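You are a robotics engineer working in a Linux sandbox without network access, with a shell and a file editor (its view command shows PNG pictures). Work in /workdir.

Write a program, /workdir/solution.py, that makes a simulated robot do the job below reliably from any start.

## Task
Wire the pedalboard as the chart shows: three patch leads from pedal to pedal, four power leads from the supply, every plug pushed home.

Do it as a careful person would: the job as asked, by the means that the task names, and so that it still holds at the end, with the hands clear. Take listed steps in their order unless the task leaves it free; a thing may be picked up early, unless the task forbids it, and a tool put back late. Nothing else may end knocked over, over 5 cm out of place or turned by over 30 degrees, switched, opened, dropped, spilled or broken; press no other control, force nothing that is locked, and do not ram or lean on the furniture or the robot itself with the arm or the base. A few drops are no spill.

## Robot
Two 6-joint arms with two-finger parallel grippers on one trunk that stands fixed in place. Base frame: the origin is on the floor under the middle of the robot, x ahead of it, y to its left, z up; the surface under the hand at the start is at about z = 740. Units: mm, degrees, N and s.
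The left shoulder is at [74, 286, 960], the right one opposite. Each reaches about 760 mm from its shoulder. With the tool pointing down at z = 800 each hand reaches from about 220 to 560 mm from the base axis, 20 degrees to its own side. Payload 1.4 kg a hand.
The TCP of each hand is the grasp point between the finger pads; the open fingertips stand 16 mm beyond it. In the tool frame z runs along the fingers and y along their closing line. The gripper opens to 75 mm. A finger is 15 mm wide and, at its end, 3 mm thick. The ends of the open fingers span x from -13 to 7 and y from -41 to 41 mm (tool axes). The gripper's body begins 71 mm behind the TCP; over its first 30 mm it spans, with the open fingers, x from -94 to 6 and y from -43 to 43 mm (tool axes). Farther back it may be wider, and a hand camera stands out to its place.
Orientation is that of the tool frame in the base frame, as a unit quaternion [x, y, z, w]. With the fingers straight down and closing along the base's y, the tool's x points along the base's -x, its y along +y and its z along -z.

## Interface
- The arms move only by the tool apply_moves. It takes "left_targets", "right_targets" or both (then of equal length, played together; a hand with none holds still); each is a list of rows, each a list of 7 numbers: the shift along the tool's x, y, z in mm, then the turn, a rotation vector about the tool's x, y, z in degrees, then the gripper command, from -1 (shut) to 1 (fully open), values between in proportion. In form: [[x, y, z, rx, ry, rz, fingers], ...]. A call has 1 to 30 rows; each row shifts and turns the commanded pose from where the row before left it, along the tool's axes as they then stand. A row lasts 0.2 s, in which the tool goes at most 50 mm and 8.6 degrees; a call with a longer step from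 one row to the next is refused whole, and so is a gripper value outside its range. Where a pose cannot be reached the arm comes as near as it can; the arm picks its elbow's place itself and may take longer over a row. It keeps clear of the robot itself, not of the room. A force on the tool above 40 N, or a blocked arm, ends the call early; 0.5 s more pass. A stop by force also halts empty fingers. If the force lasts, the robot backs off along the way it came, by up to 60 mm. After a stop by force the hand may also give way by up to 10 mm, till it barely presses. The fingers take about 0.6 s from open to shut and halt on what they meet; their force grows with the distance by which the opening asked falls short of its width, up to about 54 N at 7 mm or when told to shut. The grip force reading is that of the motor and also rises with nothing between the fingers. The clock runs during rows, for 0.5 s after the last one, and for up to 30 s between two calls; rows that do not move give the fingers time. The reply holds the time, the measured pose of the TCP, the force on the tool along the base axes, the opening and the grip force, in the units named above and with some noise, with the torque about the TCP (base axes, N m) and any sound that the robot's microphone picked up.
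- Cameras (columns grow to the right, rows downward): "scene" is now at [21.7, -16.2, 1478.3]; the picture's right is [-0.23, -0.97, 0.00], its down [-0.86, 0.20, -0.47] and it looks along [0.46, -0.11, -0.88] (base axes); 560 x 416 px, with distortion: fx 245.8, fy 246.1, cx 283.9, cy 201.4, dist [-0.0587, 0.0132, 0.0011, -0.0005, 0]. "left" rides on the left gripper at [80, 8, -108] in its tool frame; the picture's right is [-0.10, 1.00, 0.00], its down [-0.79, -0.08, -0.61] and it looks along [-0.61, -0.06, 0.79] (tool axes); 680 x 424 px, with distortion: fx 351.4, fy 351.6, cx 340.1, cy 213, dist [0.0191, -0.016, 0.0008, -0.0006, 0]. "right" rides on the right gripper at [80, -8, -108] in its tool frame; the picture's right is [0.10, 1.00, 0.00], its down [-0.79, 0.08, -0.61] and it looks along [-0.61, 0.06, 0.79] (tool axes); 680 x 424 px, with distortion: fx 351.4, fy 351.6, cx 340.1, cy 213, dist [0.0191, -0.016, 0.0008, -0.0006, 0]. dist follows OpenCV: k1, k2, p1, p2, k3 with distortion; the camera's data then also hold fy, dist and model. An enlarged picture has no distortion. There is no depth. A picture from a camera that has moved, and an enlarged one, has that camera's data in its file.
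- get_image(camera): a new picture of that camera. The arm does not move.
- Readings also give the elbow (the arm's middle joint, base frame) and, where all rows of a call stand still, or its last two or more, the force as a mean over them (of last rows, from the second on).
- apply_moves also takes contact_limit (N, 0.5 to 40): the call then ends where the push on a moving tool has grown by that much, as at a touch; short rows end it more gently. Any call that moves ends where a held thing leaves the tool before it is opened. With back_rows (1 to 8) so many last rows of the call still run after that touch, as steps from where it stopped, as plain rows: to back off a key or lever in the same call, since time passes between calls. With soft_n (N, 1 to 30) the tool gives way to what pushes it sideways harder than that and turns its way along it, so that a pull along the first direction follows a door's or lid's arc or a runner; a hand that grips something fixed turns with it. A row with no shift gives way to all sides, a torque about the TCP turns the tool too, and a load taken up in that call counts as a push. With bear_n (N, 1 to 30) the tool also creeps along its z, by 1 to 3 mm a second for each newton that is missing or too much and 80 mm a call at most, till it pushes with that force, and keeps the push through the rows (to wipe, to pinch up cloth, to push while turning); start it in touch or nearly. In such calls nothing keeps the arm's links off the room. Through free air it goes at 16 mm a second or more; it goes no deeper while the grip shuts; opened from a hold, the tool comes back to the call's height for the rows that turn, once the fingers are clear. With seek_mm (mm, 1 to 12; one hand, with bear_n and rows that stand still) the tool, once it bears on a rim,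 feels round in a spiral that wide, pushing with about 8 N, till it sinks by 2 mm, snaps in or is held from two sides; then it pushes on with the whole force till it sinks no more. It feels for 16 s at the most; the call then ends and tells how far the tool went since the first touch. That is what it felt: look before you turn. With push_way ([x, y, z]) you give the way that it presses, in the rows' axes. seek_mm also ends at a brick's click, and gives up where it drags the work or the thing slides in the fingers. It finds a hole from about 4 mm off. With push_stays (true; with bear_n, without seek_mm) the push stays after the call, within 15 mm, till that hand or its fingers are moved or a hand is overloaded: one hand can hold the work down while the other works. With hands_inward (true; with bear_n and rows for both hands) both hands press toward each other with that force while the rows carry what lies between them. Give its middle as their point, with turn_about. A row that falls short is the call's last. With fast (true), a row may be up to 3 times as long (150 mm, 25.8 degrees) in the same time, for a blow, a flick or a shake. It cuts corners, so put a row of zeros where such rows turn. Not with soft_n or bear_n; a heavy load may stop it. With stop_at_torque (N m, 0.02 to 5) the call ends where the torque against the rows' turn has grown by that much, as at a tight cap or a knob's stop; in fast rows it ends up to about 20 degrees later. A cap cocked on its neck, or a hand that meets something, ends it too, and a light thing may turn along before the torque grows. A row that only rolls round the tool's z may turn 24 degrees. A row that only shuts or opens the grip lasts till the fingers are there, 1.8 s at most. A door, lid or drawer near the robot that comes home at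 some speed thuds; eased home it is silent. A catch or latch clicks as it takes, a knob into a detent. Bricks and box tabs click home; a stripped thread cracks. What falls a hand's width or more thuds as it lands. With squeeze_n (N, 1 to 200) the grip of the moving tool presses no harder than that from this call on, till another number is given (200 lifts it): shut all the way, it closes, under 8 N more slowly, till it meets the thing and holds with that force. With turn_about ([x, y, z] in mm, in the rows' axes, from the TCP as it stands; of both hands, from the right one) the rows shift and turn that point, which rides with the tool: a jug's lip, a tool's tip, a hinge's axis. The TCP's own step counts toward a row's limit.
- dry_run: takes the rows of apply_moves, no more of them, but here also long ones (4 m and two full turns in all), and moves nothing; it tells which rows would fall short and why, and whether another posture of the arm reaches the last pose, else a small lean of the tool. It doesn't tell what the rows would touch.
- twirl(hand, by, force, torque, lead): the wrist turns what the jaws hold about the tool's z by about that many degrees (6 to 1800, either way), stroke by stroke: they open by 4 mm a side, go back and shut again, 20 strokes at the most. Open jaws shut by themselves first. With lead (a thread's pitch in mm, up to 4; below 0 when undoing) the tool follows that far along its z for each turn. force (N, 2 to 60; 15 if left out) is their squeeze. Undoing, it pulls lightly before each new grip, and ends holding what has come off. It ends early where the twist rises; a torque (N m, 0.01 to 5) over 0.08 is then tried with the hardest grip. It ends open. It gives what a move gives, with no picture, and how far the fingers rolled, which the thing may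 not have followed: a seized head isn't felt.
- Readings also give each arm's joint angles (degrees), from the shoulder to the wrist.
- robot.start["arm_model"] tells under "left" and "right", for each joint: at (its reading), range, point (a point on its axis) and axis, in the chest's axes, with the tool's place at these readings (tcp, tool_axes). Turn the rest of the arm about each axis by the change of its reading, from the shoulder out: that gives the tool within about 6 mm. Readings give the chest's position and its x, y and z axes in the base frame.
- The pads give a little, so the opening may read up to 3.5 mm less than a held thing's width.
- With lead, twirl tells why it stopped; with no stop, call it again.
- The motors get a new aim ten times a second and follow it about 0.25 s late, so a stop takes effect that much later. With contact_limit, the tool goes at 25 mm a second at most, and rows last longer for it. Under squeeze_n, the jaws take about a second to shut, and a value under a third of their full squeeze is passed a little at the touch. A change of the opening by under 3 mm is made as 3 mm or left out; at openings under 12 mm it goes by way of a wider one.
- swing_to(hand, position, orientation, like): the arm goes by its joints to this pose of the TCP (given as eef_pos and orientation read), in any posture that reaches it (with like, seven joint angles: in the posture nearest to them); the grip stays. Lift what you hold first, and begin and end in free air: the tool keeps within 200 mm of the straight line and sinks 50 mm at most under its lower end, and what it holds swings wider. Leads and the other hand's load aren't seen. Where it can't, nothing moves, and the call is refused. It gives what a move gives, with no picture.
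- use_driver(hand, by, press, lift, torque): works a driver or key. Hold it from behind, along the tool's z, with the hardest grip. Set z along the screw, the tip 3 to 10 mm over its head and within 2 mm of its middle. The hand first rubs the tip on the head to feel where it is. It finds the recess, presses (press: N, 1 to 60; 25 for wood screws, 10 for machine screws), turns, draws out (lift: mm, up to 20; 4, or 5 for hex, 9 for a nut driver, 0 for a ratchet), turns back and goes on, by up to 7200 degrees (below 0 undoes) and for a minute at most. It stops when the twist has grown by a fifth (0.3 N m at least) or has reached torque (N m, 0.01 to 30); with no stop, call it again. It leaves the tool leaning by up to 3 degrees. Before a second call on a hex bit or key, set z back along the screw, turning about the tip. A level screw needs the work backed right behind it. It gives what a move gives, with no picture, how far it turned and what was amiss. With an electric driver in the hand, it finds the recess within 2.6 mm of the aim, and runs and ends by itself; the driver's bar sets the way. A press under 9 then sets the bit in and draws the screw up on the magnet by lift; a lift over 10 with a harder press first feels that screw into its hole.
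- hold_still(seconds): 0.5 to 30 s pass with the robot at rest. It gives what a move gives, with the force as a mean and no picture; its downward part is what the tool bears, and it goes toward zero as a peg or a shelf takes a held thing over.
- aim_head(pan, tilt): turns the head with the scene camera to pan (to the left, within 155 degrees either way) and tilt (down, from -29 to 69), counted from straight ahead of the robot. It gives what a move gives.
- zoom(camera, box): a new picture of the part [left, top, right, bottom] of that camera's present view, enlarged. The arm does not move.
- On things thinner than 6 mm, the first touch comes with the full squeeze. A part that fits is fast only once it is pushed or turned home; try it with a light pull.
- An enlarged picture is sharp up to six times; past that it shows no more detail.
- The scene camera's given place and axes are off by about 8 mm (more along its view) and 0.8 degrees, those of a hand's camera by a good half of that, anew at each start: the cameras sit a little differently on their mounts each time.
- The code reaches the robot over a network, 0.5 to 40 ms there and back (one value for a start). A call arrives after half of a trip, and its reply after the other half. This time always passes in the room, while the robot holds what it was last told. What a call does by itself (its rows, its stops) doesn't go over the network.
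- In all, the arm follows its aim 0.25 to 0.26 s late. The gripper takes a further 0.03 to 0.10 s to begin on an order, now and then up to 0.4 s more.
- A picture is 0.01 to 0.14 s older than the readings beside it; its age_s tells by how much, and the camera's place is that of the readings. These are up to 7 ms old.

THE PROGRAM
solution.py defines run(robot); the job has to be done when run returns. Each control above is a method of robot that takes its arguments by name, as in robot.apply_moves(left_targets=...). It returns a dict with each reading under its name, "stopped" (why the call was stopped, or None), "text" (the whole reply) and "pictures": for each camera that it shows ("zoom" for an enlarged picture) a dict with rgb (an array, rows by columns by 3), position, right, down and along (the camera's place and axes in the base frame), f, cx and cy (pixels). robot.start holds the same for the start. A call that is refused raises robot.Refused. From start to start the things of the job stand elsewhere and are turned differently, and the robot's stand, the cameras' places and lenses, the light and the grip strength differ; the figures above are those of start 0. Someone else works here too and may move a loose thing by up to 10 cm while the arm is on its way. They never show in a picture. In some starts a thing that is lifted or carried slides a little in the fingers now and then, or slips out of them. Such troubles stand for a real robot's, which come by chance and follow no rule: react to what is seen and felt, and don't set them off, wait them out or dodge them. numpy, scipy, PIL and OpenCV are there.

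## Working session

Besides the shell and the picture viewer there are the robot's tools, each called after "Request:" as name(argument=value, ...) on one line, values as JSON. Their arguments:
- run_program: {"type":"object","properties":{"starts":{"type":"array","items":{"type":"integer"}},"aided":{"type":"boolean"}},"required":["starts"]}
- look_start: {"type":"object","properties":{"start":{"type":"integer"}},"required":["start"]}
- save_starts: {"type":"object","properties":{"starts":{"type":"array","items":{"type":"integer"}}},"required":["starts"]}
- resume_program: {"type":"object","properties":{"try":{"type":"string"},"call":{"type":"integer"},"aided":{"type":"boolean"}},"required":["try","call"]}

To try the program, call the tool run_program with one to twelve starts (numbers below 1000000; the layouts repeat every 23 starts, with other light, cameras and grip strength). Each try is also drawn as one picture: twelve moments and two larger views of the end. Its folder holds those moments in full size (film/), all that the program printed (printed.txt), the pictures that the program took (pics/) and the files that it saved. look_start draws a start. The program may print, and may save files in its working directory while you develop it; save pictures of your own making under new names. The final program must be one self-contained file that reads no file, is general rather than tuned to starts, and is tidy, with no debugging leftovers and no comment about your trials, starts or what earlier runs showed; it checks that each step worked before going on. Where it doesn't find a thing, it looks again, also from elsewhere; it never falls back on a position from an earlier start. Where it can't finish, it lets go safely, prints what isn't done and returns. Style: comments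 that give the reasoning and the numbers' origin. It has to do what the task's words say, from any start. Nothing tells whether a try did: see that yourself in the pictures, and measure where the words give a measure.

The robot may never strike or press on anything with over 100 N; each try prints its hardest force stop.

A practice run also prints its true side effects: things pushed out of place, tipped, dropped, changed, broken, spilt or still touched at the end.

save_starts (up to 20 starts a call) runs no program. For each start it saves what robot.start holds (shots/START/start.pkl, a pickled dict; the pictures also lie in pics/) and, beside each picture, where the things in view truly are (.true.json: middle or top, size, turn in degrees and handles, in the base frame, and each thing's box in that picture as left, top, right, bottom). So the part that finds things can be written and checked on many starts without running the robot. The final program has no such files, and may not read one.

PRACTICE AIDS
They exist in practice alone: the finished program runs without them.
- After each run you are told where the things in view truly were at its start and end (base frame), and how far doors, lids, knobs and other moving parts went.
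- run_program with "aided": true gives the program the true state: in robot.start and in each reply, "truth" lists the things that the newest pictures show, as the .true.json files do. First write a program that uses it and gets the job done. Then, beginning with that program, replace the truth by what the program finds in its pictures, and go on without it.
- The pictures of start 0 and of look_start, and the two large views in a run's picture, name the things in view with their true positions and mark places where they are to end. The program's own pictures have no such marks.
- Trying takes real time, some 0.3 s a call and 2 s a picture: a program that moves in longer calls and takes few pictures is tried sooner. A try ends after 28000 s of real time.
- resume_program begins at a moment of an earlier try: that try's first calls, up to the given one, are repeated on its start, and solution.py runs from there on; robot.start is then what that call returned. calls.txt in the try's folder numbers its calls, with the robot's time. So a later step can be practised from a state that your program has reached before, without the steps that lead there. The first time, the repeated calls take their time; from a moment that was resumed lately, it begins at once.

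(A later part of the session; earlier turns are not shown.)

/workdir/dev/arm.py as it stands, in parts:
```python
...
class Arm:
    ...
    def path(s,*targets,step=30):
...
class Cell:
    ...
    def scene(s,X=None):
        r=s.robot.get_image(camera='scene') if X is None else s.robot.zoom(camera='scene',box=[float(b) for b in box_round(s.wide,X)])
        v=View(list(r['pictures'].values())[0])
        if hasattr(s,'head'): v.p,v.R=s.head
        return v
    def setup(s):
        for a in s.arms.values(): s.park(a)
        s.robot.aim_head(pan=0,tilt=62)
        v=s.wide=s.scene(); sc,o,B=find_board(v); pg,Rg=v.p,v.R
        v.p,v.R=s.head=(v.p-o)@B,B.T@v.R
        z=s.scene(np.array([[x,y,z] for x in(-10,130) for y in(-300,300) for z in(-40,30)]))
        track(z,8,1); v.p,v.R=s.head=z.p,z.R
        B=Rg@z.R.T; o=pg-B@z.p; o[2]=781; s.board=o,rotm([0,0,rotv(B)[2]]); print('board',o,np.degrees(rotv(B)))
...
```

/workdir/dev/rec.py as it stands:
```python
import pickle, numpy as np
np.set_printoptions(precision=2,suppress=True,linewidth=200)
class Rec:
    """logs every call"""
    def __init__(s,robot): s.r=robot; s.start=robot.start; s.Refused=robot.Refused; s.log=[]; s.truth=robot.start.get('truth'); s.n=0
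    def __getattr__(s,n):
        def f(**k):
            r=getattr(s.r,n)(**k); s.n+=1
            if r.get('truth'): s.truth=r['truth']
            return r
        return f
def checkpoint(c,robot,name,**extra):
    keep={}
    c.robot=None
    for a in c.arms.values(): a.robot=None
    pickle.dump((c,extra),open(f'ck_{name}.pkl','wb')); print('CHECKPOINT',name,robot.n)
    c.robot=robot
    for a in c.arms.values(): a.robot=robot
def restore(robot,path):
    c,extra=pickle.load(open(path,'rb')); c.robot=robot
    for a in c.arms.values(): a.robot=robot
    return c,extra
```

```bash
cd /workdir; cat runs/019_start0/printed.txt | cut -c1-220 | head -22
```

```text
touch tip [  -0.7 -167.5   -1.2] rot [-0.   0.2  0.1] F [-1.8  0.6  0.3] dq [ 0.8 -1.   0.4] lag 4.0 [] 
1 tip [   2.1 -167.7    0.3] rot [-0.1  0.1  0.2] F [-1.8 -0.3 -0.4] dq [ 0.2 -0.4 -1. ] lag 6.0 [] 
1 tip [   4.5 -168.5   -0.4] rot [-0.3  0.1  0. ] F [-1.1 -0.2 -0.5] dq [ 0.2 -0.6 -0.8] lag 7.0 [] 
2 tip [  10.3 -168.5    1. ] rot [-0.3 -0.4  0. ] F [ 2.8 -0.6 -1.6] dq [-0.  -0.3 -1.6] lag 10.0 [] 
2 tip [  10.8 -168.7   -0.2] rot [-0.3  0.3  0. ] F [-4.   0.5  0.4] dq [ 0.4 -0.9 -2.2] lag 14.0 [] 
3 tip [  11.6 -168.6   -0. ] rot [-0.3  0.3  0. ] F [-2.9  0.1  2.2] dq [ 0.4 -1.1 -3.2] lag 20.0 [] 
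4 tip [  11.1 -168.6   -0.9] rot [-0.2  0.4 -0.1] F [-6.4  0.5  2.1] dq [ 0.5 -1.5 -4.2] lag 26.0 [] 
5 tip [  11.9 -168.6   -0.3] rot [-0.2  0.3 -0.1] F [-6.4 -1.2  1.1] dq [ 0.5 -1.4 -5.2] lag 32.0 [] ([11.1, -167.7, 0.0], 90)
6 tip [  13.6 -168.2   -0.6] rot [-0.2  0.3  0.1] F [-6.7 -0.6  1.7] dq [ 0.3 -1.4 -6.2] lag 36.0 [] ([13.1, -167.8, 0.0], 90)
6 tip [  15.6 -168.3   -0.2] rot [-0.2  0.   0.1] F [-6.2  0.1  1.2] dq [ 0.4 -1.6 -6. ] lag 36.0 [] ([15.1, -167.9, 0.0], 90)
7 tip [  17.5 -168.3   -0.5] rot [-0.2 -0.1  0.1] F [-8.7 -0.7  1.9] dq [ 0.5 -2.  -6.7] lag 42.0 [] ([17.1, -168.0, 0.0], 90)
7 tip [  17.9 -168.3   -0.7] rot [-0.2  0.2  0.1] F [-8.5 -0.4  2.8] dq [ 0.6 -2.1 -7.1] lag 44.0 [] ([17.1, -168.0, 0.0], 90)
8 tip [  18.2 -168.4   -0.7] rot [-0.2  0.6  0.1] F [-9.7  0.6  2.5] dq [ 0.5 -1.8 -8.9] lag 49.0 [] ([18.1, -168.1, 0.0], 90)
8 tip [  18.2 -168.4   -0.7] rot [-0.2  0.6  0.1] F [-12.4  -0.2   4.4] dq [ 0.5 -1.9 -8.8] lag 49.0 [] ([18.1, -168.1, 0.0], 90)
10 tip [  18.8 -168.4   -0.2] rot [-0.1  0.5 -0. ] F [-12.2  -0.2   5. ] dq [  0.6  -2.1 -10.9] lag 61.0 [] ([18.1, -168.1, 0.0], 90)
12 tip [  18.7 -168.4   -0.7] rot [-0.1  0.6 -0. ] F [-15.5  -0.6   6.2] dq [  0.6  -2.6 -13.1] lag 73.0 [] ([18.1, -168.1, 0.0], 90)
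14 tip [  19.3 -168.    -0.7] rot [-0.1  0.6  0.1] F [-14.8  -1.    6.3] dq [  0.6  -2.7 -15.3] lag 84.0 [] ([19.1, -168.1, 0.0], 90)
15 tip [  19.9 -167.7   -0.8] rot [-0.1  0.6  0.1] F [-17.   -0.3   7.6] dq [  0.6  -2.9 -16.3] lag 90.0 [] ([19.1, -168.1, 0.0], 90)
16 tip [  20.1 -167.6   -0.7] rot [-0.1  0.5  0.2] F [-16.8   0.3   8.6] dq [  0.8  -3.3 -17.3] lag 96.0 [] ([19.1, -168.1, 0.0], 90)
17 tip [  19.9 -167.6   -0.8] rot [-0.1  0.6  0.2] F [-19.5  -0.8   8.3] dq [  0.8  -3.5 -18.4] lag 102.0 [] ([19.1, -168.1, 0.0], 90)
18 tip [  21.2 -167.7   -1.3] rot [-0.1  0.6  0.2] F [-18.6  -0.5   5.9] dq [  0.5  -3.3 -19.6] lag 106.0 [] ([21.1, -168.2, 0.0], 90)
19 tip [  24.2 -167.3   -0.9] rot [-0.2 -0.   0.2] F [-19.2  -0.8   8.5] dq [  0.6  -3.8 -19.7] lag 112.0 [] ([24.2, -167.4, 0.0], 91)
```

```bash
cd /workdir; cat > solution.py <<'EOF'
import sys; sys.path.insert(0,'/workdir/dev')
from arm import *
from rec import *
def run(robot):
    robot=Rec(robot); c=Cell(robot); c.setup()
    vs=[c.scene(np.array([[x,y,-41] for x in(-320,10) for y in ys])) for ys in((-430,15),(-15,430))]
    pickle.dump((c.board,c.wide,vs,robot.start.get('truth')),open('scene.pkl','wb'))
EOF
```

```text
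(no output)
```

Request:
run_program(starts=[0,1,2,3,4,5,6,7,8,9,10,11])

```text
start 0: the program ran to its end; ended at 8 s after 7 calls; force stops 0; side effects: none; picture: runs/020_start0/film.png
truly, at the start (base frame, mm): orange patch lead middle [298.0, 83.0, 743.0]; orange patch plug middle [319.0, 184.0, 746.0], turned -54.0 degrees; orange patch plug middle [281.0, -19.0, 747.0], turned 136.0 degrees; orange patch lead middle [313.0, -253.0, 743.0]; orange patch plug middle [321.0, -151.0, 746.0], turned -164.0 degrees; orange patch plug middle [305.0, -356.0, 746.0], turned -164.0 degrees; blue patch lead middle [276.0, 11.0, 743.0]; blue patch plug middle [274.0, 193.0, 746.0], turned 168.0 degrees; blue patch plug middle [278.0, -166.0, 746.0], turned -165.0 degrees; black power lead middle [356.0, 87.0, 742.0]; black power plug middle [372.0, 238.0, 745.0], turned -176.0 degrees; black power plug middle [340.0, -64.0, 745.0], turned -176.0 degrees; white power lead middle [441.0, -301.0, 742.0]; white power plug middle [442.0, -192.0, 745.0], turned -167.0 degrees; white power plug middle [440.0, -410.0, 745.0], turned -169.0 degrees; white power lead middle [459.0, 19.0, 742.0]
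truly, at the end (base frame, mm): orange patch lead middle [298.0, 83.0, 743.0]; orange patch plug middle [319.0, 184.0, 746.0], turned -54.0 degrees; orange patch plug middle [281.0, -19.0, 747.0], turned 136.0 degrees; orange patch lead middle [313.0, -253.0, 743.0]; orange patch plug middle [321.0, -151.0, 746.0], turned -164.0 degrees; orange patch plug middle [305.0, -356.0, 746.0], turned -164.0 degrees; blue patch lead middle [276.0, 11.0, 743.0]; blue patch plug middle [274.0, 193.0, 746.0], turned 168.0 degrees; blue patch plug middle [278.0, -166.0, 746.0], turned -165.0 degrees; black power lead middle [356.0, 87.0, 742.0]; black power plug middle [372.0, 238.0, 745.0], turned -176.0 degrees; black power plug middle [340.0, -64.0, 745.0], turned -176.0 degrees; white power lead middle [441.0, -301.0, 742.0]; white power plug middle [442.0, -192.0, 745.0], turned -167.0 degrees; white power plug middle [440.0, -410.0, 745.0], turned -169.0 degrees; white power lead middle [459.0, 19.0, 742.0]
board [ 502.57 -102.2   781.  ] [0.45 0.37 2.98]

start 1: the program ran to its end; ended at 8 s after 7 calls; force stops 0; side effects: none; picture: runs/020_start1/film.png
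truly, at the start (base frame, mm): orange patch lead middle [296.0, 222.0, 743.0]; orange patch plug middle [300.0, 325.0, 746.0], turned -161.0 degrees; orange patch plug middle [292.0, 119.0, 746.0], turned -161.0 degrees; orange patch lead middle [312.0, -95.0, 743.0]; orange patch plug middle [326.0, 8.0, 746.0], turned -167.0 degrees; orange patch plug middle [299.0, -197.0, 746.0], turned -167.0 degrees; blue patch lead middle [229.0, -35.0, 743.0]; blue patch plug middle [231.0, 144.0, 746.0], turned -163.0 degrees; blue patch plug middle [227.0, -215.0, 746.0], turned -162.0 degrees; black power lead middle [373.0, 163.0, 742.0]; black power plug middle [381.0, 314.0, 745.0], turned -173.0 degrees; black power plug middle [369.0, 10.0, 745.0], turned -172.0 degrees; white power lead middle [362.0, -177.0, 742.0]; white power plug middle [352.0, -68.0, 745.0], turned -161.0 degrees; white power plug middle [373.0, -285.0, 745.0], turned -163.0 degrees; white power lead middle [409.0, 225.0, 742.0]
truly, at the end (base frame, mm): orange patch lead middle [296.0, 222.0, 743.0]; orange patch plug middle [300.0, 325.0, 746.0], turned -161.0 degrees; orange patch plug middle [292.0, 119.0, 746.0], turned -161.0 degrees; orange patch lead middle [312.0, -95.0, 743.0]; orange patch plug middle [326.0, 8.0, 746.0], turned -167.0 degrees; orange patch plug middle [299.0, -197.0, 746.0], turned -167.0 degrees; blue patch lead middle [229.0, -35.0, 743.0]; blue patch plug middle [231.0, 144.0, 746.0], turned -163.0 degrees; blue patch plug middle [227.0, -215.0, 746.0], turned -162.0 degrees; black power lead middle [373.0, 163.0, 742.0]; black power plug middle [381.0, 314.0, 745.0], turned -173.0 degrees; black power plug middle [369.0, 10.0, 745.0], turned -172.0 degrees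; white power lead middle [362.0, -177.0, 742.0]; white power plug middle [352.0, -68.0, 745.0], turned -161.0 degrees; white power plug middle [373.0, -285.0, 745.0], turned -163.0 degrees; white power lead middle [409.0, 225.0, 742.0]
board [478.16  -4.45 781.  ] [-0.46 -0.08  5.19]

start 2: the program ran to its end; ended at 8 s after 7 calls; force stops 0; side effects: none; picture: runs/020_start2/film.png
truly, at the start (base frame, mm): orange patch lead middle [235.0, 128.0, 743.0]; orange patch plug middle [204.0, 226.0, 746.0], turned -142.0 degrees; orange patch plug middle [266.0, 30.0, 746.0], turned -142.0 degrees; orange patch lead middle [234.0, -231.0, 747.0]; orange patch plug middle [257.0, -131.0, 746.0], turned 168.0 degrees; orange patch plug middle [218.0, -333.0, 747.0], turned -14.0 degrees; blue patch lead middle [237.0, -167.0, 743.0]; blue patch plug middle [217.0, 12.0, 746.0], turned -156.0 degrees; blue patch plug middle [256.0, -346.0, 746.0], turned -158.0 degrees; black power lead middle [347.0, -5.0, 742.0]; black power plug middle [327.0, 146.0, 745.0], turned -163.0 degrees; black power plug middle [366.0, -156.0, 745.0], turned -165.0 degrees; white power lead middle [330.0, -181.0, 742.0]; white power plug middle [328.0, -72.0, 745.0], turned -166.0 degrees; white power plug middle [333.0, -290.0, 745.0], turned -167.0 degrees; white power lead middle [371.0, 137.0, 742.0]
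truly, at the end (base frame, mm): orange patch lead middle [235.0, 128.0, 743.0]; orange patch plug middle [204.0, 226.0, 746.0], turned -142.0 degrees; orange patch plug middle [266.0, 30.0, 746.0], turned -142.0 degrees; orange patch lead middle [234.0, -231.0, 747.0]; orange patch plug middle [257.0, -131.0, 746.0], turned 168.0 degrees; orange patch plug middle [218.0, -333.0, 747.0], turned -14.0 degrees; blue patch lead middle [237.0, -167.0, 743.0]; blue patch plug middle [217.0, 12.0, 746.0], turned -156.0 degrees; blue patch plug middle [256.0, -346.0, 746.0], turned -158.0 degrees; black power lead middle [347.0, -5.0, 742.0]; black power plug middle [327.0, 146.0, 745.0], turned -163.0 degrees; black power plug middle [366.0, -156.0, 745.0], turned -165.0 degrees; white power lead middle [330.0, -181.0, 742.0]; white power plug middle [328.0, -72.0, 745.0], turned -166.0 degrees; white power plug middle [333.0, -290.0, 745.0], turned -167.0 degrees; white power lead middle [371.0, 137.0, 742.0]
board [390.49 -62.08 781.  ] [-0.37  0.35 -1.35]

start 3: the program ran to its end; ended at 8 s after 7 calls; force stops 0; side effects: none; picture: runs/020_start3/film.png
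truly, at the start (base frame, mm): orange patch lead middle [318.0, 218.0, 745.0]; orange patch plug middle [312.0, 321.0, 747.0], turned -89.0 degrees; orange patch plug middle [322.0, 116.0, 747.0], turned -89.0 degrees; orange patch lead middle [297.0, -98.0, 743.0]; orange patch plug middle [295.0, 5.0, 746.0], turned -158.0 degrees; orange patch plug middle [299.0, -201.0, 746.0], turned -158.0 degrees; blue patch lead middle [235.0, 26.0, 743.0]; blue patch plug middle [229.0, 206.0, 746.0], turned -160.0 degrees; blue patch plug middle [241.0, -154.0, 746.0], turned -159.0 degrees; black power lead middle [312.0, 224.0, 742.0]; black power plug middle [274.0, 369.0, 745.0], turned -156.0 degrees; black power plug middle [357.0, 81.0, 745.0], turned -39.0 degrees; white power lead middle [368.0, -111.0, 742.0]; white power plug middle [352.0, -3.0, 745.0], turned -158.0 degrees; white power plug middle [385.0, -219.0, 745.0], turned -160.0 degrees; white power lead middle [363.0, 284.0, 742.0]
truly, at the end (base frame, mm): orange patch lead middle [318.0, 218.0, 745.0]; orange patch plug middle [312.0, 321.0, 747.0], turned -89.0 degrees; orange patch plug middle [322.0, 116.0, 747.0], turned -89.0 degrees; orange patch lead middle [297.0, -98.0, 743.0]; orange patch plug middle [295.0, 5.0, 746.0], turned -158.0 degrees; orange patch plug middle [299.0, -201.0, 746.0], turned -158.0 degrees; blue patch lead middle [235.0, 26.0, 743.0]; blue patch plug middle [229.0, 206.0, 746.0], turned -160.0 degrees; blue patch plug middle [241.0, -154.0, 746.0], turned -159.0 degrees; black power lead middle [312.0, 224.0, 742.0]; black power plug middle [274.0, 369.0, 745.0], turned -156.0 degrees; black power plug middle [357.0, 81.0, 745.0], turned -39.0 degrees; white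 power lead middle [368.0, -111.0, 742.0]; white power plug middle [352.0, -3.0, 745.0], turned -158.0 degrees; white power plug middle [385.0, -219.0, 745.0], turned -160.0 degrees; white power lead middle [363.0, 284.0, 742.0]
board [479.02  29.18 781.  ] [-0.68  0.04 -5.35]

start 4: the program ran to its end; ended at 9 s after 7 calls; force stops 0; side effects: none; picture: runs/020_start4/film.png
truly, at the start (base frame, mm): orange patch lead middle [277.0, 165.0, 743.0]; orange patch plug middle [282.0, 268.0, 746.0], turned -162.0 degrees; orange patch plug middle [272.0, 62.0, 746.0], turned -162.0 degrees; orange patch lead middle [314.0, -151.0, 743.0]; orange patch plug middle [308.0, -48.0, 746.0], turned -156.0 degrees; orange patch plug middle [320.0, -254.0, 746.0], turned -156.0 degrees; blue patch lead middle [253.0, -1.0, 743.0]; blue patch plug middle [238.0, 178.0, 746.0], turned -157.0 degrees; blue patch plug middle [267.0, -180.0, 746.0], turned -157.0 degrees; black power lead middle [354.0, 119.0, 742.0]; black power plug middle [340.0, 270.0, 745.0], turned -165.0 degrees; black power plug middle [368.0, -32.0, 745.0], turned -163.0 degrees; white power lead middle [405.0, -226.0, 743.0]; white power plug middle [448.0, -126.0, 746.0], turned -114.0 degrees; white power plug middle [361.0, -326.0, 745.0], turned 172.0 degrees; white power lead middle [392.0, 129.0, 744.0]
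truly, at the end (base frame, mm): orange patch lead middle [277.0, 165.0, 743.0]; orange patch plug middle [282.0, 268.0, 746.0], turned -162.0 degrees; orange patch plug middle [272.0, 62.0, 746.0], turned -162.0 degrees; orange patch lead middle [314.0, -151.0, 743.0]; orange patch plug middle [308.0, -48.0, 746.0], turned -156.0 degrees; orange patch plug middle [320.0, -254.0, 746.0], turned -156.0 degrees; blue patch lead middle [253.0, -1.0, 743.0]; blue patch plug middle [238.0, 178.0, 746.0], turned -157.0 degrees; blue patch plug middle [267.0, -180.0, 746.0], turned -157.0 degrees; black power lead middle [354.0, 119.0, 742.0]; black power plug middle [340.0, 270.0, 745.0], turned -165.0 degrees; black power plug middle [368.0, -32.0, 745.0], turned -163.0 degrees; white power lead middle [405.0, -226.0, 743.0]; white power plug middle [448.0, -126.0, 746.0], turned -114.0 degrees; white power plug middle [361.0, -326.0, 745.0], turned 172.0 degrees; white power lead middle [392.0, 129.0, 744.0]
board [508.05  -0.31 781.  ] [-0.14 -0.82  2.93]

start 5: the program ran to its end; ended at 8 s after 7 calls; force stops 0; side effects: none; picture: runs/020_start5/film.png
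truly, at the start (base frame, mm): orange patch lead middle [316.0, 221.0, 743.0]; orange patch plug middle [312.0, 324.0, 746.0], turned -157.0 degrees; orange patch plug middle [320.0, 118.0, 746.0], turned -157.0 degrees; orange patch lead middle [305.0, -167.0, 743.0]; orange patch plug middle [314.0, -64.0, 746.0], turned -164.0 degrees; orange patch plug middle [297.0, -269.0, 746.0], turned -164.0 degrees; blue patch lead middle [265.0, -20.0, 743.0]; blue patch plug middle [271.0, 160.0, 746.0], turned -164.0 degrees; blue patch plug middle [260.0, -199.0, 746.0], turned -163.0 degrees; black power lead middle [395.0, 71.0, 742.0]; black power plug middle [354.0, 218.0, 745.0], turned -155.0 degrees; black power plug middle [435.0, -76.0, 745.0], turned -155.0 degrees; white power lead middle [409.0, -201.0, 743.0]; white power plug middle [359.0, -105.0, 745.0], turned 17.0 degrees; white power plug middle [457.0, -296.0, 745.0], turned -136.0 degrees; white power lead middle [438.0, 231.0, 742.0]
truly, at the end (base frame, mm): orange patch lead middle [316.0, 221.0, 743.0]; orange patch plug middle [312.0, 324.0, 746.0], turned -157.0 degrees; orange patch plug middle [320.0, 118.0, 746.0], turned -157.0 degrees; orange patch lead middle [305.0, -167.0, 743.0]; orange patch plug middle [314.0, -64.0, 746.0], turned -164.0 degrees; orange patch plug middle [297.0, -269.0, 746.0], turned -164.0 degrees; blue patch lead middle [265.0, -20.0, 743.0]; blue patch plug middle [271.0, 160.0, 746.0], turned -164.0 degrees; blue patch plug middle [260.0, -199.0, 746.0], turned -163.0 degrees; black power lead middle [395.0, 71.0, 742.0]; black power plug middle [354.0, 218.0, 745.0], turned -155.0 degrees; black power plug middle [435.0, -76.0, 745.0], turned -155.0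 degrees; white power lead middle [409.0, -201.0, 743.0]; white power plug middle [359.0, -105.0, 745.0], turned 17.0 degrees; white power plug middle [457.0, -296.0, 745.0], turned -136.0 degrees; white power lead middle [438.0, 231.0, 742.0]
board [522.58  23.03 781.  ] [-0.62 -0.64 -4.17]

start 6: the program ran to its end; ended at 8 s after 7 calls; force stops 0; side effects: none; picture: runs/020_start6/film.png
truly, at the start (base frame, mm): orange patch lead middle [299.0, 124.0, 743.0]; orange patch plug middle [293.0, 227.0, 746.0], turned -156.0 degrees; orange patch plug middle [305.0, 21.0, 746.0], turned -156.0 degrees; orange patch lead middle [294.0, -198.0, 743.0]; orange patch plug middle [297.0, -95.0, 746.0], turned -161.0 degrees; orange patch plug middle [291.0, -301.0, 746.0], turned -161.0 degrees; blue patch lead middle [247.0, -37.0, 743.0]; blue patch plug middle [241.0, 143.0, 746.0], turned -160.0 degrees; blue patch plug middle [253.0, -216.0, 746.0], turned -159.0 degrees; black power lead middle [350.0, 106.0, 742.0]; black power plug middle [349.0, 258.0, 745.0], turned -170.0 degrees; black power plug middle [350.0, -46.0, 745.0], turned -170.0 degrees; white power lead middle [332.0, -218.0, 742.0]; white power plug middle [328.0, -109.0, 745.0], turned -165.0 degrees; white power plug middle [337.0, -327.0, 745.0], turned -166.0 degrees; white power lead middle [434.0, 175.0, 742.0]
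truly, at the end (base frame, mm): orange patch lead middle [299.0, 124.0, 743.0]; orange patch plug middle [293.0, 227.0, 746.0], turned -156.0 degrees; orange patch plug middle [305.0, 21.0, 746.0], turned -156.0 degrees; orange patch lead middle [294.0, -198.0, 743.0]; orange patch plug middle [297.0, -95.0, 746.0], turned -161.0 degrees; orange patch plug middle [291.0, -301.0, 746.0], turned -161.0 degrees; blue patch lead middle [247.0, -37.0, 743.0]; blue patch plug middle [241.0, 143.0, 746.0], turned -160.0 degrees; blue patch plug middle [253.0, -216.0, 746.0], turned -159.0 degrees; black power lead middle [350.0, 106.0, 742.0]; black power plug middle [349.0, 258.0, 745.0], turned -170.0 degrees; black power plug middle [350.0, -46.0, 745.0], turned -170.0 degrees; white power lead middle [332.0, -218.0, 742.0]; white power plug middle [328.0, -109.0, 745.0], turned -165.0 degrees; white power plug middle [337.0, -327.0, 745.0], turned -166.0 degrees; white power lead middle [434.0, 175.0, 742.0]
board [501.05   8.63 781.  ] [ 0.61 -0.29  6.5 ]

start 7: the program ran to its end; ended at 9 s after 7 calls; force stops 0; side effects: none; picture: runs/020_start7/film.png
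truly, at the start (base frame, mm): orange patch lead middle [301.0, 280.0, 743.0]; orange patch plug middle [318.0, 382.0, 746.0], turned -84.0 degrees; orange patch plug middle [283.0, 178.0, 747.0], turned 134.0 degrees; orange patch lead middle [332.0, -20.0, 743.0]; orange patch plug middle [332.0, 83.0, 746.0], turned -160.0 degrees; orange patch plug middle [332.0, -123.0, 746.0], turned -160.0 degrees; blue patch lead middle [262.0, 191.0, 743.0]; blue patch plug middle [247.0, 370.0, 746.0], turned -159.0 degrees; blue patch plug middle [277.0, 12.0, 746.0], turned -157.0 degrees; black power lead middle [436.0, 126.0, 742.0]; black power plug middle [447.0, 278.0, 745.0], turned -174.0 degrees; black power plug middle [425.0, -26.0, 745.0], turned -174.0 degrees; white power lead middle [326.0, -98.0, 744.0]; white power plug middle [363.0, 4.0, 745.0], turned -176.0 degrees; white power plug middle [297.0, -204.0, 745.0], turned -179.0 degrees; white power lead middle [396.0, 276.0, 742.0]
truly, at the end (base frame, mm): orange patch lead middle [301.0, 280.0, 743.0]; orange patch plug middle [318.0, 382.0, 746.0], turned -84.0 degrees; orange patch plug middle [283.0, 178.0, 747.0], turned 134.0 degrees; orange patch lead middle [332.0, -20.0, 743.0]; orange patch plug middle [332.0, 83.0, 746.0], turned -160.0 degrees; orange patch plug middle [332.0, -123.0, 746.0], turned -160.0 degrees; blue patch lead middle [262.0, 191.0, 743.0]; blue patch plug middle [247.0, 370.0, 746.0], turned -159.0 degrees; blue patch plug middle [277.0, 12.0, 746.0], turned -157.0 degrees; black power lead middle [436.0, 126.0, 742.0]; black power plug middle [447.0, 278.0, 745.0], turned -174.0 degrees; black power plug middle [425.0, -26.0, 745.0], turned -174.0 degrees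; white power lead middle [326.0, -98.0, 744.0]; white power plug middle [363.0, 4.0, 745.0], turned -176.0 degrees; white power plug middle [297.0, -204.0, 745.0], turned -179.0 degrees; white power lead middle [396.0, 276.0, 742.0]
board [508.09 112.66 781.  ] [ 0.02 -0.3  -4.35]

start 8: the program ran to its end; ended at 8 s after 7 calls; force stops 0; side effects: none; picture: runs/020_start8/film.png
truly, at the start (base frame, mm): orange patch lead middle [364.0, 240.0, 743.0]; orange patch plug middle [352.0, 343.0, 746.0], turned -152.0 degrees; orange patch plug middle [377.0, 138.0, 746.0], turned -152.0 degrees; orange patch lead middle [380.0, -82.0, 743.0]; orange patch plug middle [382.0, 21.0, 746.0], turned -160.0 degrees; orange patch plug middle [378.0, -185.0, 746.0], turned -160.0 degrees; blue patch lead middle [290.0, 70.0, 743.0]; blue patch plug middle [298.0, 250.0, 746.0], turned -165.0 degrees; blue patch plug middle [281.0, -109.0, 746.0], turned -164.0 degrees; black power lead middle [436.0, 136.0, 742.0]; black power plug middle [391.0, 282.0, 745.0], turned -153.0 degrees; black power plug middle [479.0, -10.0, 745.0], turned -80.0 degrees; white power lead middle [492.0, -50.0, 746.0]; white power plug middle [493.0, 59.0, 745.0], turned -162.0 degrees; white power plug middle [489.0, -159.0, 745.0], turned 4.0 degrees; white power lead middle [501.0, 269.0, 742.0]
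truly, at the end (base frame, mm): orange patch lead middle [364.0, 240.0, 743.0]; orange patch plug middle [352.0, 343.0, 746.0], turned -152.0 degrees; orange patch plug middle [377.0, 138.0, 746.0], turned -152.0 degrees; orange patch lead middle [380.0, -82.0, 743.0]; orange patch plug middle [382.0, 21.0, 746.0], turned -160.0 degrees; orange patch plug middle [378.0, -185.0, 746.0], turned -160.0 degrees; blue patch lead middle [290.0, 70.0, 743.0]; blue patch plug middle [298.0, 250.0, 746.0], turned -165.0 degrees; blue patch plug middle [281.0, -109.0, 746.0], turned -164.0 degrees; black power lead middle [436.0, 136.0, 742.0]; black power plug middle [391.0, 282.0, 745.0], turned -153.0 degrees; black power plug middle [479.0, -10.0, 745.0], turned -80.0 degrees; white power lead middle [492.0, -50.0, 746.0]; white power plug middle [493.0, 59.0, 745.0], turned -162.0 degrees; white power plug middle [489.0, -159.0, 745.0], turned 4.0 degrees; white power lead middle [501.0, 269.0, 742.0]
board [556.01  86.93 781.  ] [ 0.51 -0.22 -0.7 ]

start 9: the program ran to its end; ended at 9 s after 7 calls; force stops 0; side effects: none; picture: runs/020_start9/film.png
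truly, at the start (base frame, mm): orange patch lead middle [326.0, 320.0, 743.0]; orange patch plug middle [296.0, 418.0, 746.0], turned -142.0 degrees; orange patch plug middle [357.0, 222.0, 746.0], turned -142.0 degrees; orange patch lead middle [331.0, -57.0, 743.0]; orange patch plug middle [347.0, 45.0, 746.0], turned -168.0 degrees; orange patch plug middle [315.0, -158.0, 746.0], turned -168.0 degrees; blue patch lead middle [284.0, 149.0, 743.0]; blue patch plug middle [280.0, 328.0, 746.0], turned -161.0 degrees; blue patch plug middle [288.0, -31.0, 746.0], turned -160.0 degrees; black power lead middle [376.0, 268.0, 742.0]; black power plug middle [379.0, 420.0, 745.0], turned -171.0 degrees; black power plug middle [373.0, 116.0, 745.0], turned -171.0 degrees; white power lead middle [394.0, -58.0, 742.0]; white power plug middle [392.0, 51.0, 745.0], turned -165.0 degrees; white power plug middle [397.0, -167.0, 745.0], turned -167.0 degrees; white power lead middle [436.0, 215.0, 742.0]
truly, at the end (base frame, mm): orange patch lead middle [326.0, 320.0, 743.0]; orange patch plug middle [296.0, 418.0, 746.0], turned -142.0 degrees; orange patch plug middle [357.0, 222.0, 746.0], turned -142.0 degrees; orange patch lead middle [331.0, -57.0, 743.0]; orange patch plug middle [347.0, 45.0, 746.0], turned -168.0 degrees; orange patch plug middle [315.0, -158.0, 746.0], turned -168.0 degrees; blue patch lead middle [284.0, 149.0, 743.0]; blue patch plug middle [280.0, 328.0, 746.0], turned -161.0 degrees; blue patch plug middle [288.0, -31.0, 746.0], turned -160.0 degrees; black power lead middle [376.0, 268.0, 742.0]; black power plug middle [379.0, 420.0, 745.0], turned -171.0 degrees; black power plug middle [373.0, 116.0, 745.0], turned -171.0 degrees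; white power lead middle [394.0, -58.0, 742.0]; white power plug middle [392.0, 51.0, 745.0], turned -165.0 degrees; white power plug middle [397.0, -167.0, 745.0], turned -167.0 degrees; white power lead middle [436.0, 215.0, 742.0]
board [519.96 107.19 781.  ] [-0.11 -0.64 -0.25]

start 10: the program ran to its end; ended at 8 s after 7 calls; force stops 0; side effects: none; picture: runs/020_start10/film.png
truly, at the start (base frame, mm): orange patch lead middle [315.0, 180.0, 745.0]; orange patch plug middle [317.0, 283.0, 746.0], turned -11.0 degrees; orange patch plug middle [314.0, 77.0, 747.0], turned -133.0 degrees; orange patch lead middle [277.0, -186.0, 749.0]; orange patch plug middle [244.0, -89.0, 746.0], turned -141.0 degrees; orange patch plug middle [310.0, -284.0, 746.0], turned -65.0 degrees; blue patch lead middle [272.0, -11.0, 743.0]; blue patch plug middle [271.0, 169.0, 746.0], turned -162.0 degrees; blue patch plug middle [273.0, -191.0, 746.0], turned -152.0 degrees; black power lead middle [331.0, 101.0, 742.0]; black power plug middle [348.0, 252.0, 745.0], turned -47.0 degrees; black power plug middle [313.0, -50.0, 745.0], turned -175.0 degrees; white power lead middle [338.0, -251.0, 742.0]; white power plug middle [333.0, -142.0, 745.0], turned -164.0 degrees; white power plug middle [343.0, -359.0, 745.0], turned -166.0 degrees; white power lead middle [370.0, 133.0, 742.0]
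truly, at the end (base frame, mm): orange patch lead middle [315.0, 180.0, 745.0]; orange patch plug middle [317.0, 283.0, 746.0], turned -11.0 degrees; orange patch plug middle [314.0, 77.0, 747.0], turned -133.0 degrees; orange patch lead middle [277.0, -186.0, 749.0]; orange patch plug middle [244.0, -89.0, 746.0], turned -141.0 degrees; orange patch plug middle [310.0, -284.0, 746.0], turned -65.0 degrees; blue patch lead middle [272.0, -11.0, 743.0]; blue patch plug middle [271.0, 169.0, 746.0], turned -162.0 degrees; blue patch plug middle [273.0, -191.0, 746.0], turned -152.0 degrees; black power lead middle [331.0, 101.0, 742.0]; black power plug middle [348.0, 252.0, 745.0], turned -47.0 degrees; black power plug middle [313.0, -50.0, 745.0], turned -175.0 degrees; white power lead middle [338.0, -251.0, 742.0]; white power plug middle [333.0, -142.0, 745.0], turned -164.0 degrees; white power plug middle [343.0, -359.0, 745.0], turned -166.0 degrees; white power lead middle [370.0, 133.0, 742.0]
board [488.73 -22.7  781.  ] [ 0.73 -0.11 -4.98]

start 11: the program ran to its end; ended at 8 s after 7 calls; force stops 0; side effects: none; picture: runs/020_start11/film.png
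truly, at the start (base frame, mm): orange patch lead middle [364.0, 171.0, 745.0]; orange patch plug middle [336.0, 270.0, 746.0], turned 8.0 degrees; orange patch plug middle [394.0, 72.0, 747.0], turned -123.0 degrees; orange patch lead middle [360.0, -116.0, 743.0]; orange patch plug middle [352.0, -14.0, 746.0], turned -155.0 degrees; orange patch plug middle [367.0, -219.0, 746.0], turned -155.0 degrees; blue patch lead middle [294.0, -38.0, 743.0]; blue patch plug middle [295.0, 141.0, 746.0], turned -162.0 degrees; blue patch plug middle [293.0, -218.0, 746.0], turned -162.0 degrees; black power lead middle [395.0, 96.0, 742.0]; black power plug middle [403.0, 247.0, 745.0], turned -173.0 degrees; black power plug middle [386.0, -56.0, 745.0], turned -175.0 degrees; white power lead middle [402.0, -240.0, 742.0]; white power plug middle [411.0, -131.0, 745.0], turned -172.0 degrees; white power plug middle [393.0, -348.0, 745.0], turned -173.0 degrees; white power lead middle [491.0, 179.0, 742.0]
truly, at the end (base frame, mm): orange patch lead middle [364.0, 171.0, 745.0]; orange patch plug middle [336.0, 270.0, 746.0], turned 8.0 degrees; orange patch plug middle [394.0, 72.0, 747.0], turned -123.0 degrees; orange patch lead middle [360.0, -116.0, 743.0]; orange patch plug middle [352.0, -14.0, 746.0], turned -155.0 degrees; orange patch plug middle [367.0, -219.0, 746.0], turned -155.0 degrees; blue patch lead middle [294.0, -38.0, 743.0]; blue patch plug middle [295.0, 141.0, 746.0], turned -162.0 degrees; blue patch plug middle [293.0, -218.0, 746.0], turned -162.0 degrees; black power lead middle [395.0, 96.0, 742.0]; black power plug middle [403.0, 247.0, 745.0], turned -173.0 degrees; black power plug middle [386.0, -56.0, 745.0], turned -175.0 degrees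; white power lead middle [402.0, -240.0, 742.0]; white power plug middle [411.0, -131.0, 745.0], turned -172.0 degrees; white power plug middle [393.0, -348.0, 745.0], turned -173.0 degrees; white power lead middle [491.0, 179.0, 742.0]
board [536.33 -66.27 781.  ] [0.13 0.09 9.95]
```

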